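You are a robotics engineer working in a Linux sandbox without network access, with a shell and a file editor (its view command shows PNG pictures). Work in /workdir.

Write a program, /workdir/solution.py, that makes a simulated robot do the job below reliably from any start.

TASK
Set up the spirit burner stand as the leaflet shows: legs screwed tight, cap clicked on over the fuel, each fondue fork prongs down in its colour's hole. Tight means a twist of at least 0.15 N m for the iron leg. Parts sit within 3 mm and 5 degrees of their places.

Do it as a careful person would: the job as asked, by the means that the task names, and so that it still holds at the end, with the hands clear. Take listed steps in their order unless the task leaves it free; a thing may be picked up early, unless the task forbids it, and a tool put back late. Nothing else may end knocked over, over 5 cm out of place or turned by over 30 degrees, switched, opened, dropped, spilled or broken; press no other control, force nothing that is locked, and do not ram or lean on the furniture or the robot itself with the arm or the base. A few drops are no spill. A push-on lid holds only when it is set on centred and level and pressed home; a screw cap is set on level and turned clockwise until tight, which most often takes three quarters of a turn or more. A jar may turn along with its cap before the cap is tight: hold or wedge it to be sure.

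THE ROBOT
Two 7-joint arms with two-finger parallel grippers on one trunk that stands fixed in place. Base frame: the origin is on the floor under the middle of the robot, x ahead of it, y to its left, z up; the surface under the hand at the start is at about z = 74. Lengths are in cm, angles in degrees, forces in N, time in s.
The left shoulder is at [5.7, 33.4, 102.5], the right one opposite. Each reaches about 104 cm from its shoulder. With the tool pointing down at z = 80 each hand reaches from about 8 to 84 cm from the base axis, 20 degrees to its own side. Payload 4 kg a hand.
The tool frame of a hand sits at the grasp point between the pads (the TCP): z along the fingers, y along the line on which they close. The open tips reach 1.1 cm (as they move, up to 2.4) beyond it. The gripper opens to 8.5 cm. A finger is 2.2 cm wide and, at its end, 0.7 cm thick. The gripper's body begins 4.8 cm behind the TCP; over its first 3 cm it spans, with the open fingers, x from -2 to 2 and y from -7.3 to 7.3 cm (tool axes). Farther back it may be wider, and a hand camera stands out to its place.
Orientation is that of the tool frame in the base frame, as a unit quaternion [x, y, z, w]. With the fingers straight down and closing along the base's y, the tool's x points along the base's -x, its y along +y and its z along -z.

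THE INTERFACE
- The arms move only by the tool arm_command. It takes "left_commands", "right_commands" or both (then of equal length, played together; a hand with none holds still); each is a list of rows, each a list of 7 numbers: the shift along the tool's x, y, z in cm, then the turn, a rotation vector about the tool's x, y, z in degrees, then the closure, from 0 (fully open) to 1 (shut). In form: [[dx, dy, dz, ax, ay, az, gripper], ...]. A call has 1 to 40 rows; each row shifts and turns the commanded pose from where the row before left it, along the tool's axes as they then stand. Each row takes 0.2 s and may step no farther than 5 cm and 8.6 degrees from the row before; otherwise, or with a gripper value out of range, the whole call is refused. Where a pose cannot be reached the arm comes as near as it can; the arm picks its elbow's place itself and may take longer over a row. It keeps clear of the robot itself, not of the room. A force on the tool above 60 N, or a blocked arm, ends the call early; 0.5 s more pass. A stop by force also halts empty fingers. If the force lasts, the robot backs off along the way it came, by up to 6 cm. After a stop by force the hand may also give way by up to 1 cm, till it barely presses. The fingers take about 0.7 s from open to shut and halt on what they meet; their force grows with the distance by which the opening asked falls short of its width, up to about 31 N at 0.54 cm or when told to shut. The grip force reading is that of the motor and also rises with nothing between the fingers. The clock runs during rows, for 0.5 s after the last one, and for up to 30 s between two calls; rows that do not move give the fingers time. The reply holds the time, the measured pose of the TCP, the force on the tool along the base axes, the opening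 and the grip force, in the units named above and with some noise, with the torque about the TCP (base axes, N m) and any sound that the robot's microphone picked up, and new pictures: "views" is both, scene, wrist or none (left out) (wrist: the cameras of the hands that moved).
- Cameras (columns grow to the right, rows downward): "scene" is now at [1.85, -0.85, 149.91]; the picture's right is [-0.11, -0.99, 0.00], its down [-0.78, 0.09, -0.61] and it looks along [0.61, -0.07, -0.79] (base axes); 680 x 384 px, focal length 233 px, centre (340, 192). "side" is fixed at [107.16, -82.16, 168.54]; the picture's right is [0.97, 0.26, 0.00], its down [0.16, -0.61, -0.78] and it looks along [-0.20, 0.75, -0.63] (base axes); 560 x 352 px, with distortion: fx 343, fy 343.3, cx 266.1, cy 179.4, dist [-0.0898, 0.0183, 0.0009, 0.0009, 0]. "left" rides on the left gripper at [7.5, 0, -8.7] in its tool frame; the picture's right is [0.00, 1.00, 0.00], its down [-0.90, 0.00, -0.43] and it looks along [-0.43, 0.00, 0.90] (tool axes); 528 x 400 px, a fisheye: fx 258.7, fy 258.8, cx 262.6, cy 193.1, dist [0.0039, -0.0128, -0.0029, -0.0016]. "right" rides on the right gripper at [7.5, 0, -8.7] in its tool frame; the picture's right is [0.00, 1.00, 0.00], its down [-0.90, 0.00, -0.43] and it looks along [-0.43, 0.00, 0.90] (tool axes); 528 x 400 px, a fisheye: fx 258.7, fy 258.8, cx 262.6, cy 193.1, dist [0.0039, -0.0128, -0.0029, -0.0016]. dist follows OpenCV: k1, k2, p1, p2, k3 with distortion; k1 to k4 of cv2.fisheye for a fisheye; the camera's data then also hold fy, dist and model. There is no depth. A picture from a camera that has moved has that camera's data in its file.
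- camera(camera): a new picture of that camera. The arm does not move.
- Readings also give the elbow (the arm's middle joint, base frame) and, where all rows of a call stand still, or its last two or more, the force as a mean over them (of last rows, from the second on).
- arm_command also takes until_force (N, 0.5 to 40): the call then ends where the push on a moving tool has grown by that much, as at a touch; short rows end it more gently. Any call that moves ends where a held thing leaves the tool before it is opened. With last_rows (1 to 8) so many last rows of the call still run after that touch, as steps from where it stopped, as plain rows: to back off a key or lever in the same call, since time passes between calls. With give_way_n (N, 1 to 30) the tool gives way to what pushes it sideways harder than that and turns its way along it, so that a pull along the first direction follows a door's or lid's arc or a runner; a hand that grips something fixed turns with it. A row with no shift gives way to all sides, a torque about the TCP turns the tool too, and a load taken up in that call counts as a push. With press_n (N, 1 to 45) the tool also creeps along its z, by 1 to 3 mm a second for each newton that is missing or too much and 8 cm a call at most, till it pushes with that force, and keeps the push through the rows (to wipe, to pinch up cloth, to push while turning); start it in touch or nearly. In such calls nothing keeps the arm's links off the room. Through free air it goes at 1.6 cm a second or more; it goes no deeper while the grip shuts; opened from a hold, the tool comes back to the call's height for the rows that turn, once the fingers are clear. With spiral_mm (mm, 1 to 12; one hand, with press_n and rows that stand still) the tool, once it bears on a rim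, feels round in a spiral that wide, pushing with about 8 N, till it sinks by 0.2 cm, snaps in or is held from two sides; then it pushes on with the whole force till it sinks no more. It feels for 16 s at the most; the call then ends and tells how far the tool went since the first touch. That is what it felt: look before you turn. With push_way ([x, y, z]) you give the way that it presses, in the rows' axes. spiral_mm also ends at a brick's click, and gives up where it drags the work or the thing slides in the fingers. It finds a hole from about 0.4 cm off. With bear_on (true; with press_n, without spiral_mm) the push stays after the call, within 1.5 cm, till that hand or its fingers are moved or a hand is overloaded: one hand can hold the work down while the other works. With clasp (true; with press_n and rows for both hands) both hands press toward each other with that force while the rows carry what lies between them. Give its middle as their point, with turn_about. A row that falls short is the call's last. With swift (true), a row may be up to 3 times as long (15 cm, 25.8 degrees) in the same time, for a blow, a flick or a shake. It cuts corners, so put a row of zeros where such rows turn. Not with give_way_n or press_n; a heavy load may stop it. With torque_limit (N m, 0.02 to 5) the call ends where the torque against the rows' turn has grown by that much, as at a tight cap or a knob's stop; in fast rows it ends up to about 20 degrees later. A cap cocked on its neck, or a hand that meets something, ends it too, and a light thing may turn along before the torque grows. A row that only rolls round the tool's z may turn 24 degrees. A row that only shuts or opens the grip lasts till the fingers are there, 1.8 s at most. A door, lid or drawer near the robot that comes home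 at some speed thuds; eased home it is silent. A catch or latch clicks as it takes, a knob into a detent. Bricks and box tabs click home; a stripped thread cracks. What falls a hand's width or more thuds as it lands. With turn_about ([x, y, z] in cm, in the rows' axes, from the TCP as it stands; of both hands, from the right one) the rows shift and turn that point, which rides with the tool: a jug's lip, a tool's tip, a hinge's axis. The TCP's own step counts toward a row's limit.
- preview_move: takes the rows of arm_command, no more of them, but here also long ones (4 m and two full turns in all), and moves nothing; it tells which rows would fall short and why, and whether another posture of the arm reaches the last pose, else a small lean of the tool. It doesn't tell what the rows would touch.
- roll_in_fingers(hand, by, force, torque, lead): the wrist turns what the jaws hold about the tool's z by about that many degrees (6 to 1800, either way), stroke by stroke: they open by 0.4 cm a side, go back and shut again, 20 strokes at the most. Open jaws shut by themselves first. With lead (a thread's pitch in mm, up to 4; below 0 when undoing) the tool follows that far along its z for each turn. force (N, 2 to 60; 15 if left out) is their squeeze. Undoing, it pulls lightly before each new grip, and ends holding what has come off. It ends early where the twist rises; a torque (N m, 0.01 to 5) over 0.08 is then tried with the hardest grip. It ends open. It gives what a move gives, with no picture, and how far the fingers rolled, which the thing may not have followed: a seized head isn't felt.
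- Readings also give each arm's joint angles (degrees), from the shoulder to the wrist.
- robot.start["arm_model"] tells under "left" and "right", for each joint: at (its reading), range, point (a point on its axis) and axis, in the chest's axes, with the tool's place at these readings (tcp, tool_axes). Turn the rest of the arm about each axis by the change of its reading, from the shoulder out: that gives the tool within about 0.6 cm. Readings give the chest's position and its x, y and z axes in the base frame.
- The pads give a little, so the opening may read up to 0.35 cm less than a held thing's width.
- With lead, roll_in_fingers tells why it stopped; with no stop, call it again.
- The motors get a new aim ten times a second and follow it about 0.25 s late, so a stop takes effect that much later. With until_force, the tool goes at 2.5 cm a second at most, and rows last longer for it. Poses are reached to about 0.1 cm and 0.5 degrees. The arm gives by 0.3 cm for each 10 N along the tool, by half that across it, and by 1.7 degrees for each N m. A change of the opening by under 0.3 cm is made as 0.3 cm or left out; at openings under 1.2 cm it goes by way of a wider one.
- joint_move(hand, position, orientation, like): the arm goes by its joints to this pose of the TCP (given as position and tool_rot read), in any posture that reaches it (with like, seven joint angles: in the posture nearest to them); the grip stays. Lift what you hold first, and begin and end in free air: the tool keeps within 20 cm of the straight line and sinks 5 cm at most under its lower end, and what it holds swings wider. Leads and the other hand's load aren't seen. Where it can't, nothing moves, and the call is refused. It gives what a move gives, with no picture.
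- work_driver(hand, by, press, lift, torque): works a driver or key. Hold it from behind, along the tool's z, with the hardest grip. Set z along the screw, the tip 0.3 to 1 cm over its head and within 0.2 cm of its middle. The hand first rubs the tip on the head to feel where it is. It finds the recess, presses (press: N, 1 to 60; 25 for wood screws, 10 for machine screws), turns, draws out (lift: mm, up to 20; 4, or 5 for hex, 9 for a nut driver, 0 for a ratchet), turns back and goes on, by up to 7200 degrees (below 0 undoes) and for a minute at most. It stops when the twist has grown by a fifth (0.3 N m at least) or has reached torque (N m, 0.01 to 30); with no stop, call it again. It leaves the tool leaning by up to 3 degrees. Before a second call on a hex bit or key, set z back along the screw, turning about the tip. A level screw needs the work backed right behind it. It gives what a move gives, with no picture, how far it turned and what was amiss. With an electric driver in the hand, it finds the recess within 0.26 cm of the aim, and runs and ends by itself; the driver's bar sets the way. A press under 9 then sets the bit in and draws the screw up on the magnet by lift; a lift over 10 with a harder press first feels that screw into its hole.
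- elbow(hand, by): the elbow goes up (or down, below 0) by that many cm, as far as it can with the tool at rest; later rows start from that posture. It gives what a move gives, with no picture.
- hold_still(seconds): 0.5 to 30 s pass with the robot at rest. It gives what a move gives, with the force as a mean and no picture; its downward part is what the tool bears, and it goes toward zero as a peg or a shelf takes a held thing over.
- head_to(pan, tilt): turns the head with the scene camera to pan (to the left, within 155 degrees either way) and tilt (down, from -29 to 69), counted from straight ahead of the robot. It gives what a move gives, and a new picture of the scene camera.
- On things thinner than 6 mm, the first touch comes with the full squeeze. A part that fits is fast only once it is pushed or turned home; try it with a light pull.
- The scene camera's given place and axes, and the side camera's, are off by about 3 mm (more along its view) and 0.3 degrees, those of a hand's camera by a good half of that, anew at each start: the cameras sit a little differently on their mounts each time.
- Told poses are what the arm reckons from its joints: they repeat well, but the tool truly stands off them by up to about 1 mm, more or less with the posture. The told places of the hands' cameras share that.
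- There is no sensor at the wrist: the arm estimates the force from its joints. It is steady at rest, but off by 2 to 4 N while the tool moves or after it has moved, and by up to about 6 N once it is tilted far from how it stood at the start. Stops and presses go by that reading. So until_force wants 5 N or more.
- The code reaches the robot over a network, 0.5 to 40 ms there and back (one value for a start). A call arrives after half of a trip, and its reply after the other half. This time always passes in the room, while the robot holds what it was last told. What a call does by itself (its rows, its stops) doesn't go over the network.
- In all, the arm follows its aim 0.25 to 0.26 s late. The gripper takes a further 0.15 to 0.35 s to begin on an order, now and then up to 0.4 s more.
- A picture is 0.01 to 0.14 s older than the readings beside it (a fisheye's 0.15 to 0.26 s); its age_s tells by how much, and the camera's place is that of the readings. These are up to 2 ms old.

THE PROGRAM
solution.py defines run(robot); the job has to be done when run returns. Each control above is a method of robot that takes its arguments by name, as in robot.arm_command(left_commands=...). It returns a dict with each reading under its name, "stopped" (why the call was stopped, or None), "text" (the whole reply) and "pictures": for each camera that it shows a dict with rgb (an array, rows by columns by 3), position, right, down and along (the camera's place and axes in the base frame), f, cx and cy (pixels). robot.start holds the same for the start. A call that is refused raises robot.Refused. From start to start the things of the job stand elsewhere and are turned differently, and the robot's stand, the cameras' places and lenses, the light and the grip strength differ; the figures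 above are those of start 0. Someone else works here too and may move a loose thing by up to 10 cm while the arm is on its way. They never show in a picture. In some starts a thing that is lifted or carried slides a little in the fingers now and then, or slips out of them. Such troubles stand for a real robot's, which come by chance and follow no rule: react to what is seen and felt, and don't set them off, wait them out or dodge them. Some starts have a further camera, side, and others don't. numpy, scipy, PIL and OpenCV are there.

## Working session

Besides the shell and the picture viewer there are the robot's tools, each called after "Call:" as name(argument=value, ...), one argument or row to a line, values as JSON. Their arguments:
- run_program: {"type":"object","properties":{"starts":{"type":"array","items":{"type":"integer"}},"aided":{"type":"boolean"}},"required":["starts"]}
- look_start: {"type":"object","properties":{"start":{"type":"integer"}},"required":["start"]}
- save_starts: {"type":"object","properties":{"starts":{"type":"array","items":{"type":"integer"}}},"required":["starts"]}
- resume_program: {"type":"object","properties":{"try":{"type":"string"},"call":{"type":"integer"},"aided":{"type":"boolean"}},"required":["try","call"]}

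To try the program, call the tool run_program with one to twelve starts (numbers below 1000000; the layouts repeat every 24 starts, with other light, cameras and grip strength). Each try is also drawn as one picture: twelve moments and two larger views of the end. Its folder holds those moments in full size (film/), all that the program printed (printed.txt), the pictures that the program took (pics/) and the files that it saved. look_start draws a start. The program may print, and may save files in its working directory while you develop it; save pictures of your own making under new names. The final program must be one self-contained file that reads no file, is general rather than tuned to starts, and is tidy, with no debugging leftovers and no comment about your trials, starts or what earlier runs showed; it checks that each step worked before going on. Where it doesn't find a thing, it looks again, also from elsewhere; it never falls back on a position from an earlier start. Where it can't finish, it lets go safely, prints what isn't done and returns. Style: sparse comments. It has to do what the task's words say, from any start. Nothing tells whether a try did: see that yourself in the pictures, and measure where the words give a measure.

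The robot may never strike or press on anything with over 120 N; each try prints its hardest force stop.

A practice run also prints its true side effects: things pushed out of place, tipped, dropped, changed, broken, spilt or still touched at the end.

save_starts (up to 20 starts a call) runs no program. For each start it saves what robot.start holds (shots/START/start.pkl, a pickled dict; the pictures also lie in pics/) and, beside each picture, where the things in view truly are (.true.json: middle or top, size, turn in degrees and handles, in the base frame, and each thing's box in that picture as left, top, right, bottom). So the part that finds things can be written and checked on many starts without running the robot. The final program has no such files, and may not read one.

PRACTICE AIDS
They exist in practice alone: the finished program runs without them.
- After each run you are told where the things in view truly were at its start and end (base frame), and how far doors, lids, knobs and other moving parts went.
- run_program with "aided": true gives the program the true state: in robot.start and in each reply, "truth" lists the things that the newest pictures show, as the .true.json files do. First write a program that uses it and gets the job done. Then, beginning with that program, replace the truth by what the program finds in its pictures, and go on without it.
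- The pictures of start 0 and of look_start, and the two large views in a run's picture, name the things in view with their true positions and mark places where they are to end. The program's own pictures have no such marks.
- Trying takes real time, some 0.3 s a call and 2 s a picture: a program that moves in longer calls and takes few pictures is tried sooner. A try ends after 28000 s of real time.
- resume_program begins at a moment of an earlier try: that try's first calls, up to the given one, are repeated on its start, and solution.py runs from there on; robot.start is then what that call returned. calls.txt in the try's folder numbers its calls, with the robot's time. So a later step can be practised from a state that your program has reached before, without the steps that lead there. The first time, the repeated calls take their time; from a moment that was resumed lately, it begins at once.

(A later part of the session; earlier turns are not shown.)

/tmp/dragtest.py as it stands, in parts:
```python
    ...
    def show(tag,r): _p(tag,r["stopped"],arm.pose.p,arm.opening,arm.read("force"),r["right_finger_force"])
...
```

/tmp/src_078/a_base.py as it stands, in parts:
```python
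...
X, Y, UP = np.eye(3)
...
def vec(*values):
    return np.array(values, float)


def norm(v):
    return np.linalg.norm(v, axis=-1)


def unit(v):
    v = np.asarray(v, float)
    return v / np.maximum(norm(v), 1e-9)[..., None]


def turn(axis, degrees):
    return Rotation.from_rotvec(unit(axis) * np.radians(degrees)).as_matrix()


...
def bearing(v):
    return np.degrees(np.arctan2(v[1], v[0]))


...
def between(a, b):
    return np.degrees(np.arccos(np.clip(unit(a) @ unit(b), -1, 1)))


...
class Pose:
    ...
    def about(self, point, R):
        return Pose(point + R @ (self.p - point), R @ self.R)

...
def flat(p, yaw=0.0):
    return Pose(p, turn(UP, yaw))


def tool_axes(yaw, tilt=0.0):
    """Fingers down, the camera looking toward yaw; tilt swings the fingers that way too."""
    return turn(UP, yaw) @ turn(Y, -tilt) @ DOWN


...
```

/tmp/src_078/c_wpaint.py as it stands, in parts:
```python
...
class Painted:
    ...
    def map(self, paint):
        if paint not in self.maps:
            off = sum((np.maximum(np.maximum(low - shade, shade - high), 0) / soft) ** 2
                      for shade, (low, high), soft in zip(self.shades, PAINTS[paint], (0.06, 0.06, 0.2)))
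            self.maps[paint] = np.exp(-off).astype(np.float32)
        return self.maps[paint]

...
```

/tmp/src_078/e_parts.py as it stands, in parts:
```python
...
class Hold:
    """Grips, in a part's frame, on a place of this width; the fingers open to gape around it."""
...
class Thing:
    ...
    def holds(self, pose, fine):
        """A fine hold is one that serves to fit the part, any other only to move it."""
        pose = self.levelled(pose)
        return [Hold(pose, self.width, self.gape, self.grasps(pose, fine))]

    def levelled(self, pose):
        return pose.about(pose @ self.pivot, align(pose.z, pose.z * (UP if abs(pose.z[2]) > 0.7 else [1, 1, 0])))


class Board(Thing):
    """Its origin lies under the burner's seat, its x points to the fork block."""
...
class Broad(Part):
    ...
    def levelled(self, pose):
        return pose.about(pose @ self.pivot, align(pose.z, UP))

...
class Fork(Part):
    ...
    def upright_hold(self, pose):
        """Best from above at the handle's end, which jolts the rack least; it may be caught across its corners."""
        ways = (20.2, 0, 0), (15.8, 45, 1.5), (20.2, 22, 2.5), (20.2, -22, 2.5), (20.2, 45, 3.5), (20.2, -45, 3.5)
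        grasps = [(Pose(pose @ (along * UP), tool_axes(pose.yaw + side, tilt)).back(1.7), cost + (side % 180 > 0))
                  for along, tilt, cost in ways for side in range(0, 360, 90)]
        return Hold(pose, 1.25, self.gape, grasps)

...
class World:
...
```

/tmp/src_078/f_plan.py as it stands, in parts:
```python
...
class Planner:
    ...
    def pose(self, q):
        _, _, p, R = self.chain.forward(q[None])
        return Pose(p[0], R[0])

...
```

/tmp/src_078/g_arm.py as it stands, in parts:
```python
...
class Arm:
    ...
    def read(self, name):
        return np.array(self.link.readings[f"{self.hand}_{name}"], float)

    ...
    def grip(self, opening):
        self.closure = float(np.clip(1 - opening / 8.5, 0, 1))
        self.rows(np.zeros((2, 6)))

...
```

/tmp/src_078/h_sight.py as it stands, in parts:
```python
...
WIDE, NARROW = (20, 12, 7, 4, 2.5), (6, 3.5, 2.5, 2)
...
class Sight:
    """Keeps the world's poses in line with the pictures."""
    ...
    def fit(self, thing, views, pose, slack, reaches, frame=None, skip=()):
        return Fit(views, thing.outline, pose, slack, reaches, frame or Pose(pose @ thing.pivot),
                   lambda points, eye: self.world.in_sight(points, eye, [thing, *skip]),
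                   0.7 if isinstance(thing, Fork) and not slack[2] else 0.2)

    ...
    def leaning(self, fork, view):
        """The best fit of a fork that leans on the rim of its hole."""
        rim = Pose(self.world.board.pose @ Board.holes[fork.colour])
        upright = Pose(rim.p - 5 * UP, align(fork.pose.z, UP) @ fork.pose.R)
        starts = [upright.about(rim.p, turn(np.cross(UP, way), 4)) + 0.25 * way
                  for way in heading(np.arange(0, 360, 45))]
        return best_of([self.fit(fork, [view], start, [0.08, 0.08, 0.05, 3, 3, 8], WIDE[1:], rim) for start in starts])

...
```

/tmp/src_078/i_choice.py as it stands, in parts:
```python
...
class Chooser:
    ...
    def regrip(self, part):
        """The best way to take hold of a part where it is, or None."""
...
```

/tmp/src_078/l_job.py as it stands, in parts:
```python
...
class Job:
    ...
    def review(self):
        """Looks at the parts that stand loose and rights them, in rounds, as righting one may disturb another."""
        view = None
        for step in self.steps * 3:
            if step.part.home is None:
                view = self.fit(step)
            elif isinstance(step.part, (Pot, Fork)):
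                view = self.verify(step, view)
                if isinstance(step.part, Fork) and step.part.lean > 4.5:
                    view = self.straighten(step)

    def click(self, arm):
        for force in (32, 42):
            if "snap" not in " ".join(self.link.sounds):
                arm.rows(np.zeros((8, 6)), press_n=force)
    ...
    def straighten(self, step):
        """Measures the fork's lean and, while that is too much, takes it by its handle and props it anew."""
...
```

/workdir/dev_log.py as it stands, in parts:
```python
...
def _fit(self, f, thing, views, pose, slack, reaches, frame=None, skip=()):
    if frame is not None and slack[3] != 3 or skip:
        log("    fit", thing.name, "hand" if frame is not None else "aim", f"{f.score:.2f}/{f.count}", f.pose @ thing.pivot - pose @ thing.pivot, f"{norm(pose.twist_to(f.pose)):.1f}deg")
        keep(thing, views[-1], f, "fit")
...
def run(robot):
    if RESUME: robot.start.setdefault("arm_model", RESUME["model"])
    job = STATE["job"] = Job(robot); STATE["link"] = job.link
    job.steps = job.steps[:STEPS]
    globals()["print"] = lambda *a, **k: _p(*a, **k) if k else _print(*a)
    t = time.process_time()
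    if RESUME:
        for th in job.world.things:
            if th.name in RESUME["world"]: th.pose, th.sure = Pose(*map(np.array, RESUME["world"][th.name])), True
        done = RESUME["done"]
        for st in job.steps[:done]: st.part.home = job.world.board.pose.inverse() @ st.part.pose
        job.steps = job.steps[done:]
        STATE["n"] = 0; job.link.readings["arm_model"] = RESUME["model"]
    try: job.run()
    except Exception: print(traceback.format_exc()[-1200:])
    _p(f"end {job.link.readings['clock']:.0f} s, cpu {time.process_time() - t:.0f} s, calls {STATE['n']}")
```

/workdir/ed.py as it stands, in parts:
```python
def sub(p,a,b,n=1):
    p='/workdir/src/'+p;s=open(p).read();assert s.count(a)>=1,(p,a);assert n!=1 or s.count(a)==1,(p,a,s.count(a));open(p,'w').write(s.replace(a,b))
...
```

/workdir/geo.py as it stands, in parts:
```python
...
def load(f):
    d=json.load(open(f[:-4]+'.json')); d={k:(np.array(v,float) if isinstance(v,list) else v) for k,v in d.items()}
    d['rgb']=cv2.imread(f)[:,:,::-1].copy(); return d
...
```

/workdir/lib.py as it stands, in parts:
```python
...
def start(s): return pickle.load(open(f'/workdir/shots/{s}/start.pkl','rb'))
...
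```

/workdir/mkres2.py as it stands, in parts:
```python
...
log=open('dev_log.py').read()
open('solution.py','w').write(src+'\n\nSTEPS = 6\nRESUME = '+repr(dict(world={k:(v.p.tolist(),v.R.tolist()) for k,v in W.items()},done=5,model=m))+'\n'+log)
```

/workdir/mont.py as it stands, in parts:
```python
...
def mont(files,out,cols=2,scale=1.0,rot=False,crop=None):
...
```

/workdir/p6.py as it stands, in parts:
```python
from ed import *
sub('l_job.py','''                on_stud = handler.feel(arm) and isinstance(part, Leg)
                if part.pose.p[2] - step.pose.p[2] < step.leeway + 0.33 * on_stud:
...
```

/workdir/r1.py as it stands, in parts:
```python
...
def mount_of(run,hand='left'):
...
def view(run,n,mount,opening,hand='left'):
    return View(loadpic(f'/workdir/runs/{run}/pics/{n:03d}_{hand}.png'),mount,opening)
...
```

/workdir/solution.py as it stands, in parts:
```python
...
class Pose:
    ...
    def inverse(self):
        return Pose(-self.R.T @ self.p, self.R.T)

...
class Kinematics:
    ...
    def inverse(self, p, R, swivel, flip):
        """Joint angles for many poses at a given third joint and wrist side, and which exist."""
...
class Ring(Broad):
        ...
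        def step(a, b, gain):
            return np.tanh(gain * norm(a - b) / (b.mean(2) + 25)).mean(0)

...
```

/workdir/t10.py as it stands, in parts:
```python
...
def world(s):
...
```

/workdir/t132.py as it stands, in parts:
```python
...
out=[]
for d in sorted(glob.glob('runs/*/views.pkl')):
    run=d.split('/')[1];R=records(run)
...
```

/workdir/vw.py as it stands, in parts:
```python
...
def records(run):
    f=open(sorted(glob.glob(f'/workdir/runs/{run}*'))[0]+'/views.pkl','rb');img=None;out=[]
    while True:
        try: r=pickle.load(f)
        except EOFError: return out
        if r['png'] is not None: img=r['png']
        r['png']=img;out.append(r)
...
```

```bash
cd /workdir && cat > t141.py <<'EOF'
from r1 import *
import re
ends={}
for line in sys.stdin.read().strip().split('\n'):
    v=line.split();ends[v[0]]=list(map(float,v[1:4]))
for n,(bx,by,yaw) in ends.items():
    run=glob.glob(f'runs/07[678]_start{n}')[0].split('/')[1]
    fs=sorted(glob.glob(f'runs/{run}/pics/*_[lr]*.png'),key=lambda f:int(os.path.basename(f).split('_')[0]))[-2:]
    w=World();s=Sight(w);B=flat([bx,by,74],yaw)@Pose([-3.76,0,0]);M={};res=[]
    for f in fs:
        k,h=os.path.basename(f)[:-4].split('_')
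        if h not in M: M[h]=mount_of(run,h)[0]
        v=view(run,int(k),M[h],3.4,h)
        w.board.pose=B;w.pot.pose=B@flat(11.5*UP,230);w.ring.pose=B@flat(10.5*UP)
        for k in w.forks: k.pose=flat(B@(Board.holes[k.colour]-5*UP),yaw+30)
        w.board.pose=s.fit(w.board,[v],B,[.3,.3,0,0,0,1],(10,*NARROW)).pose
        res.append(' '.join('%.1f'%between(g.pose.z,UP) if g.score>0.6 and g.count>45 else ' - ' for k in w.forks for g in [s.leaning(k,v)]))
    print(n,' | '.join(res),flush=True)
EOF
cat > /tmp/r78.txt <<'EOF'
320 49.0 4.5 -2
321 59.6 -1.2 20
322 50.0 3.6 -114
323 52.0 9.5 162
324 57.8 1.8 172
325 62.5 -1.0 87
326 52.4 2.0 -82
327 45.8 2.6 -60
328 53.1 0.7 97
329 64.5 -9.2 90
335 61.1 0.6 -93
EOF
(timeout 100 python t141.py < /tmp/r77.txt > /tmp/o77.txt &) ; timeout 100 python t141.py < /tmp/r78.txt; sleep 3; cat /tmp/o77.txt; awk '$1>640' runs/078_start330/calls.txt | awk '{printf "%s:%s ", $1,substr($4,1,3)}' | cut -c1-2600; sed -n '/def regrip/,/^    def [a-z]/p' src/i_choice.py
```

```text
320 3.6  -  3.3 2.8 | 2.6 3.3 3.0 3.6
321  -  9.2 1.8 3.0 | 3.1 0.9 2.6 3.1
322 2.8 3.2 3.1 1.3 | 2.9 3.7 4.0 1.6
323  -   -   -  4.2 | 4.4 5.1 3.2 4.3
324 4.0 2.6 2.5 2.5 | 4.8 3.2 2.5 2.1
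325  -   -   -  4.4 | 4.3 3.0 3.1 2.8
326 3.0 3.6 3.3 3.0 | 3.8 3.1 3.4 3.4
327 4.3 3.2 3.7 2.4 | 3.4 3.2 2.3 2.2
328 4.3 2.4 2.7 3.1 |  -  6.2 2.3 3.0
329 4.0 3.1 3.8 2.7 | 3.5 2.9 3.4 4.0
335 4.2 3.1 2.8 5.0 | 4.0 3.2 3.1 4.7
308  -   -   -  3.3 | 3.6 2.9 4.2 3.6
309 3.7 3.8 3.1 3.0 | 4.3 4.7 2.9 2.9
310  -   -   -  4.6 | 2.9 3.4 3.8 3.5
311  -   -  3.2 1.9 | 2.2 2.5 2.1  - 
312 4.5  -   -   -  | 3.6 3.2 3.2 3.4
313  -   -   -  4.4 | 3.9 4.2 3.8 4.5
314  -   -   -  4.8 | 3.7 3.5 3.7 3.5
315  -  0.3 1.9 1.3 | 3.3 3.8 2.4 2.4
316 3.5 4.4 3.0  -  | 2.9 3.7 3.6 3.8
317 5.3  -   -   -  | 3.7 3.3 2.7 4.4
318 3.5  -   -  5.3 | 4.2 2.8 3.2 2.3
319 4.3 5.1 3.2 3.6 | 4.3 4.8 3.9 3.9
641:arm 642:arm 643:arm 644:arm 645:arm 646:arm 647:arm 648:arm 649:arm 650:arm 651:arm 652:joi 653:hol 654:cam 655:joi 656:joi 657:hea 658:cam 659:arm 660:joi 661:joi 662:joi 663:joi 664:joi 665:hol 666:cam 667:arm 668:hol 669:cam 670:arm 671:hol 672:cam 673:arm 674:arm 675:arm 676:arm 677:arm 678:arm 679:hol 680:cam 681:joi 682:joi 683:joi 684:joi 685:joi 686:hol 687:cam 688:arm 689:hol 690:cam 691:arm 692:arm 693:arm 694:arm 695:arm 696:arm 697:arm 698:hol 699:cam 700:arm 701:hol 702:cam 703:arm 704:arm 705:arm 706:arm 707:arm 708:arm 709:arm 710:arm 711:arm 712:arm 713:arm 714:arm 715:joi 716:joi 717:hol 718:cam 719:arm 720:joi 721:arm 722:arm 723:arm 724:arm 725:arm 726:arm 727:arm 728:arm 729:arm 730:arm 731:arm 732:arm 733:arm 734:arm 735:arm 736:arm 737:arm 738:arm 739:arm 740:joi 741:hol 742:cam 743:joi 744:joi 745:hea 746:cam 747:arm 748:joi 749:joi 750:joi 751:joi 752:joi 753:hol 754:cam 755:arm 756:hol 757:cam 758:arm 759:hol 760:cam 761:arm 762:arm 763:arm 764:arm 765:arm 766:arm 767:hol 768:cam 769:joi 770:joi 771:joi 772:joi 773:hol 774:cam 775:arm 776:hol 777:cam 778:arm 779:arm 780:arm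 781:arm 782:arm 783:arm 784:arm 785:hol 786:cam 787:arm 788:hol 789:cam 790:arm 791:arm 792:arm 793:arm 794:arm 795:arm 796:arm 797:arm 798:arm 799:arm 800:arm 801:arm 802:arm 803:joi 804:joi 805:hol 806:cam 807:arm 808:joi 809:arm 810:arm 811:arm 812:arm 813:arm 814:arm 815:arm 816:arm 817:arm 818:arm 819:arm 820:arm 821:arm 822:arm 823:arm 824:arm 825:arm 826:arm 827:arm 828:joi 829:hol 830:cam 831:joi 832:joi 833:hea 834:cam 835:arm 836:joi 837:joi 838:joi 839:hol 840:cam 841:arm 842:hol 843:cam 844:arm 845:hol 846:cam 847:arm 848:arm 849:arm 850:arm 851:arm 852:arm 853:hol 854:cam 855:joi 856:joi 857:joi 858:hol 859:cam 860:arm 861:hol 862:cam 863:arm 864:arm 865:arm 866:arm 867:arm 868:arm 869:arm 870:arm 871:arm 872:arm 873:arm 874:arm 875:joi 876:joi 877:hol 878:cam 879:joi 880:hol 881:cam 882:joi 883:hol 884:cam 885:joi 886:hol 887:cam 888:joi 889:hol 890:cam 891:joi 892:hol 893:cam 894:joi 895:hol 896:cam 897:joi 898:hol 899:cam 900:joi 901:joi 902:joi 
    def regrip(self, part):
        """The best way to take hold of a part where it is, or None."""
        plans = []
        for arm, hold in itertools.product(self.arms, part.holds(part.pose, True)):
            (costs,), (joints,) = self.picks(arm, part, [part.pose], hold)
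            plans += [Transfer(cost + 0.7 * (not arm.other.is_parked), arm, hold, grip, part.pose, above, above)
                      for cost, grip, above in zip(costs, hold.grips, joints) if np.isfinite(cost)]
        return min(plans, key=lambda plan: plan.cost, default=None)

    def onward(self, part, poses, goal):
```

```bash
cd /workdir && python - <<'EOF'
from r1 import *
run='078_start330'
fs=sorted(glob.glob(f'runs/{run}/pics/*_[lr]*.png'),key=lambda f:int(os.path.basename(f).split('_')[0]))
fs=[f for f in fs if int(os.path.basename(f).split('_')[0])>600]
M={h:mount_of(run,h)[0] for h in('left','right')}
w=World();s=Sight(w);B=flat([53.9,-2.4,74],128)@Pose([-3.76,0,0]);ims=[]
for f in fs:
    n,h=os.path.basename(f)[:-4].split('_');v=view(run,int(n),M[h],3.4,h)
    w.board.pose=B;w.pot.pose=B@flat(11.5*UP,230);w.ring.pose=B@flat(10.5*UP);k=w.forks[0];k.pose=flat(B@(Board.holes[k.colour]-5*UP),-24)
    if norm((v.pose.p-k.pose.p)[:2])>30: continue
    fb=s.fit(w.board,[v],B,[.3,.3,0,0,0,1],(10,*NARROW))
    if fb.score>0.5: w.board.pose=fb.pose
    g=s.leaning(k,v)
    if g.score>0.6 and g.count>45:
        print(n,h,v.tool.p.round(0),'red %.1f way %.0f (%.2f/%d) yaw %.0f'%(between(g.pose.z,UP),bearing(g.pose.z),g.score,g.count,g.pose.yaw))
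        im=show(v,[],1);cv2.putText(im,n,(4,20),0,.7,(0,255,255),2);ims.append(cv2.resize(im,(330,250)))
mont(ims[:4]+ims[-8:],'v/a.png',4)
EOF
sed -n '/^class Fork/,/def in_view/p' src/e_parts.py | head -75
```

```text
706 left [ 52.  15. 108.] red 3.7 way -101 (0.76/144) yaw -17
739 left [ 47.   7. 101.] red 3.3 way -127 (0.75/145) yaw -7
742 left [47.  7. 99.] red 3.3 way -128 (0.68/141) yaw -7
751 left [ 47.   7. 101.] red 3.4 way -127 (0.80/145) yaw -6
754 left [47.  7. 99.] red 4.4 way -133 (0.65/142) yaw -10
771 left [ 44.   7. 108.] red 3.7 way -129 (0.90/144) yaw -11
795 left [ 44.   7. 108.] red 4.8 way -98 (0.81/144) yaw -12
913 right [ 43.   1. 101.] red 5.3 way -109 (0.88/146) yaw -22
916 right [43.  1. 99.] red 6.3 way -106 (0.73/145) yaw -16
932 right [ 43.  -3. 108.] red 7.3 way -106 (0.92/144) yaw -13
936 right [ 51.  -6. 106.] red 5.5 way -107 (0.96/141) yaw -21
939 right [ 52.   5. 108.] red 6.1 way -104 (0.97/142) yaw -14
942 right [ 49.   2. 108.] red 5.9 way -98 (0.96/143) yaw -15
945 right [ 52.   4. 108.] red 6.2 way -104 (0.96/142) yaw -13
948 right [ 49.   2. 108.] red 6.3 way -105 (0.94/143) yaw -13
951 right [ 52.   4. 108.] red 6.1 way -103 (0.98/142) yaw -15
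954 right [ 49.   2. 108.] red 5.9 way -97 (0.96/143) yaw -11
class Fork(Part):
    """Its origin is between the points of the prongs, its z runs to the handle."""
    handle = Solid([-0.55, -0.55, 13], [0.55, 0.55, 22], bevel=0.1)
    solids = (handle, Solid([-0.2, -0.4, 0], [0.2, 0.4, 13]))
    width, gape, play, tolerance = 1.1, 3.0, 1.1, 2.5
    pivot, sliding = 17.5 * UP, vec(0.06, 0.1, 0.8, 0.5, 0.5, 0.5)

    def __init__(self, colour):
        super().__init__(colour + " fork")
        self.colour, self.has_fallen = colour, False
        beside = np.r_[lattice([0], [-1.5, 1.5], [14, 17.5, 21]), lattice([0], [0], [23.2])]
        self.looks = [Look([patch(colour, [0, 0, 17.5])],
                           [patch(colour, lattice([0], [0], np.linspace(13.4, 21.6, 9))), patch("ground", beside)],
                           lying([0, 0, TABLE + 0.55], 0), self.pivot, 180, 6, 0.5)]

    def outline(self, eye):
        shaft = unhidden(wire(2.8 * UP, 12.6 * UP, 0.42, eye), eye, [self.handle])
        handle = self.handle.outline(eye, TINTS[self.colour], 0.25)
        ends = handle[np.abs(handle[:, 5]) < 0.5]
        return np.r_[handle, ends, ends, shaft]

    def spun(self, pose, degrees=180):
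        return pose.about(pose @ self.pivot, turn(pose.R[:, 0], degrees))

    def shaft(self, pose, view):
        """How plainly a shaft shows at about its place."""
        def along(trial):
            line = wire(3 * UP, 12 * UP, 0.42, trial.inverse() @ view.pose.p)
            *_, fall, seen = edge_profiles(view, line, trial, 2)
            return np.median(fall[seen], 0).max() if seen.sum() > 9 else 0

        return max(along(self.spun(pose, off)) for off in range(-6, 7))

    def turned_right(self, pose, view):
        """The lying pose or its reverse: as the fork is known to point or, if it is not, as its steel shows."""
        def plain(trial):
            # A seam in the table passes for a shaft, but not for prongs.
            return np.tanh(10 * self.shaft(trial, view)) + max(self.prongs(trial, view)[1], 0.25)

        known = self.sure and not self.stands
        return max((pose, self.spun(pose)), key=lambda trial: trial.z @ self.pose.z if known else plain(trial))

    def in_view(self, pose, view):
```

View /workdir/v/a.png

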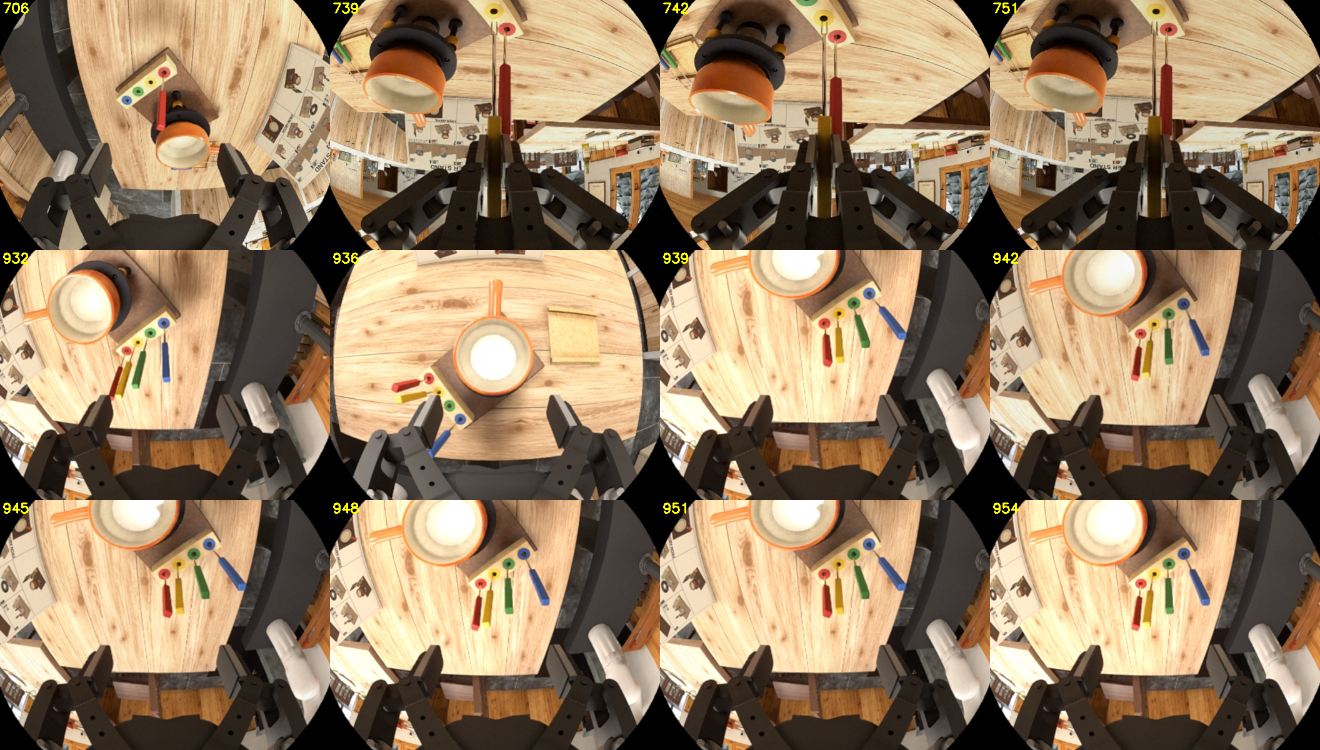

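```bash
cd /workdir && sed -n '/^class Fork/,$p' src/e_parts.py | sed -n '/    def places\|    def grasps\|    def holds\|    def lean\|    def stands\|    def nearest/,/^$/p'; sed -n '/    def picks/,/^    def [a-z]/p' src/i_choice.py; sed -n '/    def skipped/,/^$/p' src/i_choice.py; sed -n '/^class Hold/,/^class [A-GI-Z]/p' src/e_parts.py | head -20; cat x_regrip.py | head -40; ls -t t1[0-3]*.py | head -30 | xargs grep -l "regrip\|Chooser" | head
```

```text
    def stands(self):
        return self.pose.z[2] > 0.7

    def lean(self):
        return between(self.pose.z, UP)

    def holds(self, pose, fine):
        """Where it has fallen close beside something, there may still be room at its handle or its shaft."""
        if pose.z[2] > 0.7:
            return [self.upright_hold(self.levelled(pose))]
        ways = (self.width, 1.8, (14.2, 19, 21), (0, 12, -12, 20, -20)), (0.36, 1.25, (11.3, 8.5, 6, 3.8), (0,))
        narrow = [self.narrow_hold(self.levelled(pose), *way) for way in ways if self.has_fallen and not fine]
        return super().holds(pose, fine) + narrow

    def grasps(self, pose, fine):
        """A fine one leans toward the prongs, so that they stay in the camera's sight."""
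        point, yaw = pose @ (15.8 * UP), bearing(pose.z)
        if fine:
            floor = max(point[2] - 1.1, TABLE + 0.1)
            return [(pinch(point, yaw, -tilt, self.width, floor), abs(tilt - 45) / 15) for tilt in (50, 45, 40)]
        return [(pinch(point, yaw + side, tilt, self.width, point[2] - 0.42), abs(tilt) / 30)
                for tilt in range(-45, 46, 15) for side in (0, 180)]

    def picks(self, arm, part, poses, hold, lift=Transfer.lift):
        """The cost of taking the part from each pose by each grip, and the posture above it."""
        jaws, shut = hand_spheres(hold.gape), hand_spheres(hold.width)
        cost, joints = self.rate(arm, poses, hold.grips,
                                 lambda tool: [tool.back(HOVER), tool.back(3), tool, *(tool + shift for shift in lift)],
                                 [(jaws, 0.8), *[(jaws, 0.2)] * 2, *[(shut, 0.2)] * len(lift)],
                                 self.skipped(part), arm.joints)
        return cost + self.grip_costs(part, hold), joints

    def puts(self, arm, part, goal, hold, grips, near):
    def skipped(self, part):
        if part is self.world.board:
            return [Board.plate, Board.seat]
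        return [part, self.world.rest] if isinstance(part, Fork) else [part]

class Hold:
    """Grips, in a part's frame, on a place of this width; the fingers open to gape around it."""

    def __init__(self, pose, width, gape, grasps):
        self.width, self.gape = width, gape
        self.grips = [pose.inverse() @ tool for tool, _ in grasps]
        self.costs = np.array([cost for _, cost in grasps])


class Thing:


_review, _grasps = Job.review, Fork.grasps
def review(self):
    if not STATE.get("forced"):
        STATE["forced"] = True
        rng = np.random.default_rng(int(self.link.readings["clock"]))
        pass
        try:
            for step in self.steps[8:]:
                fork = step.part
                self.verify(step)
                was, plan = fork.lean, self.chooser.regrip(fork)
                if not plan: log("FORCED none", fork.name); continue
                k = [g is plan.grip for g in plan.hold.grips].index(True)
                self.handler.take(fork, plan); self.handler.lower(plan.arm, step.pose, 0.1); self.prop(plan.arm); self.handler.let_go(plan.arm)
                self.verify(step)
                log(f"FORCED {fork.name} kind {k // 4} side {k % 4 * 90} was {was:.1f} now {fork.lean:.1f} true", [t["tilt"] for t in STATE["truth"] if fork.colour + " dip" in t["name"]])
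        finally:
            Fork.grasps = _grasps
    _review(self)
Job.review = review
t102.py
t10.py
t13.py
```

```bash
cd /workdir && sed -n '/    def upright_hold/,/^$/p' src/e_parts.py; sed -n '/    def levelled/,/^$/p' src/e_parts.py;  cat t102.py | head -30; sed -n '/    def rate/,/^$/p' src/i_choice.py; sed -n '/^class Chooser/,/^$/p' src/i_choice.py; sed -n '/^def hand_spheres/,/^$/p' src/*.py; sed -n '/^def tool_axes/,/^$/p' src/*.py
```

```text
    def upright_hold(self, pose):
        """Best from above at the handle's end, which jolts the rack least; it may be caught across its corners."""
        ways = (20.2, 0, 0), (15.8, 45, 1.5), (20.2, 22, 2.5), (20.2, -22, 2.5), (20.2, 45, 3.5), (20.2, -45, 3.5)
        grasps = [(Pose(pose @ (along * UP), tool_axes(pose.yaw + side, tilt)).back(1.7), cost + (side % 180 > 0))
                  for along, tilt, cost in ways for side in range(0, 360, 90)]
        return Hold(pose, 1.25, self.gape, grasps)

    def levelled(self, pose):
        return pose.about(pose @ self.pivot, align(pose.z, pose.z * (UP if abs(pose.z[2]) > 0.7 else [1, 1, 0])))

    def levelled(self, pose):
        return pose.about(pose @ self.pivot, align(pose.z, UP))

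from vw import *
class FakeRobot:
    class Refused(Exception): pass
    def __init__(s,st): s.start=st
import collections
stat=collections.Counter();rng=np.random.default_rng(0);t0=time.process_time()
for d in sorted(glob.glob('runs/05[46]_start*')):
    r=records(d[5:])[-1]
    job=Job(FakeRobot(start(int(d.split('start')[1])%24)));w=job.world
    for a in job.arms: job.link.readings[a.hand+'_joint angles']=a.planner.parked
    for t in w.things:
        if t.name in r['world']: t.pose=Pose(*r['world'][t.name]);t.sure=True
    for f in w.forks:
        keep=f.pose;rim=w.board.pose@Board.holes[f.colour]
        for k in range(3):
            way=heading(rng.uniform(0,360))
            f.pose=flat(rim-5*UP,keep.yaw+rng.normal(0,5)).about(rim,turn(np.cross(UP,way),7.5))+0.3*way
            p=job.chooser.regrip(f)
            if not p: stat['none']+=1;print(d[5:],f.colour,'none, gap to neighbour %.1f'%min(norm(f.pose@(21*UP)-g.pose@(21*UP))-1.1 for g in w.forks if g is not f))
            else: stat[round(p.hold.costs[[g is p.grip for g in p.hold.grips].index(True)],1)]+=1
        f.pose=keep
print(stat,time.process_time()-t0)
    def rate(self, arm, poses, grips, run, hands, skip, near):
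        tools, which = distinct([pose @ grip for pose in poses for grip in grips])
        others = arm.other.spheres(arm.other.planner.parked)
        cost, joints = arm.planner.postures([run(tool) for tool in tools], hands, others, near, skip)
        return cost[which].reshape(len(poses), -1), joints[which].reshape(len(poses), -1, 7)

class Chooser:
    """Chooses arms, grips, viewpoints and free spots."""

def hand_spheres(opening, load=None):
    """Rows of x, y, z and radius in the tool frame: both fingers, the palm and what is held."""
    half, tip = opening / 2, finger_tip(opening)
    finger = np.array([(x, half + 0.38, tip - z, 0.38) for x in (-0.85, 0, 0.85) for z in (0.28, 1.4, 2.7)]
                      + [(0, half + 0.8, tip - 1.7, 0.7), (0, half + 0.9, tip - 3.1, 0.8),
                         (-0.8, half + 1, tip - 4.8, 1.3), (0.8, half + 1, tip - 4.8, 1.3),
                         (0, half + 2, tip - 5.2, 1.5), (0, half / 2 + 3.3, -6.3, 2.1)])
    held = np.zeros((0, 4)) if load is None else np.c_[load.in_tool @ load.part.skin, 0 * load.part.skin[:, 0]]
    return np.concatenate([finger, finger * [1, -1, 1, 1], PALM, held])

def tool_axes(yaw, tilt=0.0):
    """Fingers down, the camera looking toward yaw; tilt swings the fingers that way too."""
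    return turn(UP, yaw) @ turn(Y, -tilt) @ DOWN
```

```bash
cd /workdir && python - <<'EOF'
from ed import *
sub('e_parts.py','''            return [self.upright_hold(self.levelled(pose))]
''','''            return [hold(self.levelled(pose)) for hold in (self.upright_hold, self.cramped_hold)[:1 + (self.lean > 5)]]
''')
sub('e_parts.py','''        return Hold(pose, 1.25, self.gape, grasps)
''','''        return Hold(pose, 1.25, self.gape, grasps)

    def cramped_hold(self, pose):
        """Where it leans toward a neighbour, barely open fingers take its end from any side; it turns to suit them."""
        grasps = [(Pose(pose @ (20.5 * UP), tool_axes(yaw)) @ flat([aside, 0, -1.7]), 7 + 2 * abs(aside))
                  for yaw in range(0, 360, 15) for aside in (0, 0.6, -0.6)]
        return Hold(pose, 1.25, 2.5, grasps)
''')
sub('e_parts.py','''            return [hold(self.levelled(pose)) for hold in (self.upright_hold, self.cramped_hold)[:1 + (self.lean > 5)]]
''','''            pose = self.levelled(pose)
            return [self.upright_hold(pose)] + [self.cramped_hold(pose)] * bool(self.lean > 5)
''')
sub('l_job.py','''                    view = self.straighten(step)
''','''                    view = self.straighten(step)
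        for fork in self.world.forks:
            if fork.lean > 5:
                print(f"Not done: the {fork.name} still leans by {fork.lean:.1f} degrees")
''')
EOF
cat > t142.py <<'EOF'
from vw import *
class FakeRobot:
    class Refused(Exception): pass
    def __init__(s,st): s.start=st
job=Job(FakeRobot(start(330%24)));w=job.world
for a in job.arms: job.link.readings[a.hand+'_joint angles']=a.planner.parked
T=json.load(open(glob.glob(f'shots/{330%24}/pics/*scene.true.json')[0]));T=T if isinstance(T,list) else T['things']
old=[d for d in sorted(glob.glob('runs/*/views.pkl')) if int(d.split('/')[1].split('start')[1])%24==330%24 and 'resume' not in d]
r=max((records(d.split('/')[1])[-1] for d in old[-2:]),key=lambda r:len(r['world']))
for t in w.things:
    if t.name in r['world']: t.pose=Pose(*r['world'][t.name]);t.sure=True
B=flat([53.9,-2.4,74],128)@Pose([-3.76,0,0]);w.board.pose=B
w.cup.pose=flat(B@(2*UP),-41);w.tin.pose=flat(B@(2.4*UP),-38);w.cap.pose=flat(B@(3.4*UP),105);w.ring.pose=flat(B@(10.5*UP),-112);w.pot.pose=B@flat(11.5*UP,230)
for l,s in zip(w.legs,Board.studs): l.pose=B@flat(s)
for f,(x,y),yaw,lean in zip(w.forks,[(51.7,8.9),(49.4,7.4),(46.3,4.9),(42.4,3.0)],(-24,99,98,-172),(6,3.2,3.8,3.6)):
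    rim=B@Board.holes[f.colour];way=unit(vec(x-rim[0],y-rim[1],0));f.pose=flat(rim-5*UP,yaw).about(rim,turn(np.cross(UP,way),lean))+0.27*way
f=w.forks[0];print('gap',norm(f.pose@(21*UP)-w.forks[1].pose@(21*UP)))
p=job.chooser.regrip(f);print(p and (p.arm.hand,p.cost,p.hold.gape,p.grip.p,(f.pose@p.grip).yaw))
m=json.loads(json.dumps(start(0)['arm_model'],default=lambda a:np.asarray(a).tolist()))
open('/tmp/res330.txt','w').write('RESUME = '+repr(dict(world={t.name:(t.pose.p.tolist(),t.pose.R.tolist()) for t in w.things if t.pose is not None},done=12,model=m))+'\n')
print([t.name for t in w.things if t.pose is None], w.leaflet.pose.p, w.rest.pose.p)
EOF
python t142.py; timeout 60 python t102.py | tail -12; grep -n "RESUME" -A14 dev_log.py | head -70
```

```text
gap 1.4035451884315246
('left', np.float64(9.235771750686116), 2.5, array([-0. ,  0. , 22.2]), np.float64(-165.14816341066043))
[] [88.853 -0.229 74.   ] [ 62.84  -29.233  74.   ]
056_start201 red none, gap to neighbour 3.7
056_start201 yellow none, gap to neighbour 1.8
056_start211 green none, gap to neighbour 2.0
Counter({np.float64(0.0): 73, np.float64(1.0): 27, np.float64(2.5): 14, np.float64(3.5): 12, np.float64(7.0): 7, np.float64(1.5): 7, 'none': 3, np.float64(4.5): 1}) 14.920263554
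66:    if RESUME: robot.start.setdefault("arm_model", RESUME["model"])
67-    job = STATE["job"] = Job(robot); STATE["link"] = job.link
68-    job.steps = job.steps[:STEPS]
69-    globals()["print"] = lambda *a, **k: _p(*a, **k) if k else _print(*a)
70-    t = time.process_time()
71:    if RESUME:
72-        for th in job.world.things:
73:            if th.name in RESUME["world"]: th.pose, th.sure = Pose(*map(np.array, RESUME["world"][th.name])), True
74:        done = RESUME["done"]
75-        for st in job.steps[:done]: st.part.home = job.world.board.pose.inverse() @ st.part.pose
76-        job.steps = job.steps[done:]
77:        STATE["n"] = 0; job.link.readings["arm_model"] = RESUME["model"]
78-    try: job.run()
79-    except Exception: print(traceback.format_exc()[-1200:])
80-    _p(f"end {job.link.readings['clock']:.0f} s, cpu {time.process_time() - t:.0f} s, calls {STATE['n']}")
```

```bash
cd /workdir && cat src/[a-y]_*.py > solution.py && echo -e "\n\nSTEPS = 12" >> solution.py && sed 's/.done.: 12/"done": 8/' /tmp/res330.txt >> solution.py && python - <<'EOF' >> solution.py
s=open('dev_log.py').read()
s=s.replace('''        job.steps = job.steps[done:]
''','''        job.steps = job.steps[done:]
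        for st in job.steps: st.place = flat(st.place.p, st.part.pose.yaw - job.world.board.pose.yaw); st.part.home = job.world.board.pose.inverse() @ st.part.pose
        job.fit, _fit = (lambda step: None if step.part.home else _fit(step)), job.fit
''')
print(s)
EOF
python -c "import solution; print(solution.RESUME['done'])"; grep -n "_fit\b" dev_log.py | head -5; sed -n 876,881p runs/078_start330/calls.txt
```

```text
8
36:def _fit(self, f, thing, views, pose, slack, reaches, frame=None, skip=()):
40:wrap_method(Sight, "fit", _fit)
876 1543.0 s joint_move
877 1544.1 s hold_still
878 1544.1 s camera
879 1548.6 s joint_move
880 1549.6 s hold_still
881 1549.6 s camera
```

Call:
resume_program(
  try="078_start330",
  call=878,
  aided=true,
)

```text
start 330: the program ran to its end; ended at 1613 s after 50 calls; force stops 0; side effects: none; picture: runs/079_start330/film.png
truly, at the start (base frame, cm): fondue board middle [53.8, -2.4, 77.5], turned 128.0 degrees; burner cup middle [74.8, -45.2, 75.2], turned -95.0 degrees; fuel tin middle [87.6, -35.7, 75.4], turned -123.0 degrees; pot ring middle [57.3, 39.5, 74.7], turned 27.0 degrees; small caquelon middle [83.0, 40.4, 77.4], turned -19.0 degrees; red dipping fork middle [65.8, -23.1, 76.1], turned -89.0 degrees; yellow dipping fork middle [65.9, -27.3, 76.1], turned -89.0 degrees; green dipping fork middle [66.0, -31.5, 76.1], turned -89.0 degrees; blue dipping fork middle [66.0, -35.7, 76.1], turned -89.0 degrees; iron leg middle [76.3, 17.4, 75.3], turned 109.0 degrees; iron leg middle [61.0, 18.9, 75.3], turned -168.0 degrees; iron leg middle [76.8, -4.0, 75.3], turned 35.0 degrees; burner cap middle [63.3, -43.5, 75.1], turned 65.0 degrees; fork rest middle [63.9, -29.4, 75.0], turned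 -89.0 degrees
truly, at the end (base frame, cm): fondue board middle [53.9, -2.4, 77.5], turned 128.0 degrees; burner cup middle [56.2, -5.3, 77.2], turned -41.0 degrees; fuel tin middle [56.3, -5.3, 77.8], turned -38.0 degrees; pot ring middle [56.2, -5.4, 85.3], turned -112.0 degrees; small caquelon middle [59.8, -5.5, 88.9], turned -2.0 degrees; red dipping fork middle [52.6, 10.2, 87.0], turned -29.0 degrees; yellow dipping fork middle [49.4, 7.4, 87.0], turned 99.0 degrees; green dipping fork middle [46.3, 4.9, 87.0], turned 98.0 degrees; blue dipping fork middle [42.4, 3.0, 87.0], turned -172.0 degrees; iron leg middle [55.3, 0.9, 80.7], turned 85.0 degrees; iron leg middle [62.1, -7.8, 80.7], turned 175.0 degrees; iron leg middle [51.2, -9.3, 80.7], turned 61.0 degrees; burner cap middle [56.2, -5.3, 78.5], turned 105.0 degrees
end 1613 s, cpu 5 s, calls 50
```

```bash
cd /workdir; cut -c1-150 runs/079_start330/log.txt | tail -32; python - <<'EOF'
from vw import *
R=records('079_start330');last=None
for r in R:
    t=[(x['name'][:3],x['tilt']) for x in r['truth'] or [] if 'dipping' in x['name']]
    if t and t!=last: print(r['n'],t);last=t
EOF
cat src/*.py > solution.py; python -c "import solution"; awk 'length>120' solution.py; md5sum solution.py; diff <(cat /tmp/src_078/*.py) solution.py
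```

```text
[1564s c14] leaflet 0.65 [89.51 -0.76] 180
[1570s c18]   locate red fork True 0.89/123 at [51.57  8.26 93.49] by [-0.3  -1.37 -0.06] 8.9deg
[1570s c18] DONE red fork [14.54 -6.24  2.06] -151.9 lean 5.3
[1573s c21]   locate red fork True 0.90/123 at [51.55  8.25 93.49] by [-0.32 -1.36 -0.06] 8.7deg
[1573s c21] DONE red fork [14.53 -6.24  2.06] -151.9 lean 5.3
[1573s c21] grasp red fork left cost 8.9 tilt 5 to [52.04  9.79 76.06]
[1586s c30]   grasped 1.52
[1592s c36]   LOWERED red fork 0.00 off [ 0.08 -0.25] F [0.1 2.8 1.9]
[1602s c45]   locate red fork True 0.96/144 at [52.81 10.4  93.51] by [ 0.96  0.76 -0.04] 13.8deg
[1602s c45] DONE red fork [14.42 -5.94  2.06] -152.1 lean 4.2
[1604s c48]   locate yellow fork True 0.86/144 at [49.76  7.36 93.53] by [ 1.07  0.22 -0.02] 6.6deg
[1604s c48] DONE yellow fork [14.48 -1.78  2.07] -28.9 lean 4.2
[1604s c48]   locate green fork True 0.88/143 at [46.53  4.89 93.53] by [ 0.99  0.2  -0.02] 6.4deg
[1604s c48] DONE green fork [14.47  2.05  2.06] -30.0 lean 3.4
[1604s c48]   locate blue fork True 0.95/140 at [42.27  3.25 93.52] by [-0.12  1.03 -0.03] 5.2deg
[1604s c48] DONE blue fork [14.21  5.85  2.07] 60.0 lean 4.1
[1604s c48]   locate red fork True 0.94/144 at [52.81 10.36 93.51] by [ 0.96  0.76 -0.04] 14.1deg
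[1604s c48] DONE red fork [14.54 -5.86  2.06] -152.1 lean 4.5
[1604s c48]   locate yellow fork True 0.86/144 at [49.76  7.36 93.53] by [ 1.07  0.22 -0.02] 6.6deg
[1604s c48] DONE yellow fork [14.48 -1.78  2.07] -28.9 lean 4.2
[1604s c48]   locate green fork True 0.88/143 at [46.53  4.89 93.53] by [ 0.99  0.2  -0.02] 6.4deg
[1604s c48] DONE green fork [14.47  2.05  2.06] -29.9 lean 3.4
[1604s c48]   locate blue fork True 0.95/140 at [42.27  3.25 93.52] by [-0.12  1.03 -0.03] 5.2deg
[1604s c48] DONE blue fork [14.21  5.85  2.07] 60.0 lean 4.1
[1604s c48]   locate red fork True 0.94/144 at [52.81 10.36 93.51] by [ 0.96  0.76 -0.04] 14.1deg
[1604s c48] DONE red fork [14.54 -5.86  2.06] -152.1 lean 4.5
[1604s c48]   locate yellow fork True 0.86/144 at [49.76  7.36 93.53] by [ 1.07  0.22 -0.02] 6.6deg
[1604s c48] DONE yellow fork [14.48 -1.78  2.07] -28.9 lean 4.2
[1604s c48]   locate green fork True 0.88/143 at [46.53  4.89 93.53] by [ 0.99  0.2  -0.02] 6.4deg
[1604s c48] DONE green fork [14.47  2.05  2.06] -29.9 lean 3.4
[1604s c48]   locate blue fork True 0.95/140 at [42.27  3.25 93.52] by [-0.12  1.03 -0.03] 5.2deg
[1604s c48] DONE blue fork [14.21  5.85  2.07] 60.0 lean 4.1
18 [('red', 5), ('yel', 3), ('gre', 3), ('blu', 3)]
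45 [('red', 4), ('yel', 3), ('gre', 3), ('blu', 3)]
7c342106e64b61966eb22c335110ef80  solution.py
1190a1191,1196
>     def cramped_hold(self, pose):
>         """Where it leans toward a neighbour, barely open fingers take its end from any side; it turns to suit them."""
>         grasps = [(Pose(pose @ (20.5 * UP), tool_axes(yaw)) @ flat([aside, 0, -1.7]), 7 + 2 * abs(aside))
>                   for yaw in range(0, 360, 15) for aside in (0, 0.6, -0.6)]
>         return Hold(pose, 1.25, 2.5, grasps)
> 
1205c1211,1212
<             return [self.upright_hold(self.levelled(pose))]
---
>             pose = self.levelled(pose)
>             return [self.upright_hold(pose)] + [self.cramped_hold(pose)] * bool(self.lean > 5)
2721a2729,2731
>         for fork in self.world.forks:
>             if fork.lean > 5:
>                 print(f"Not done: the {fork.name} still leans by {fork.lean:.1f} degrees")
```

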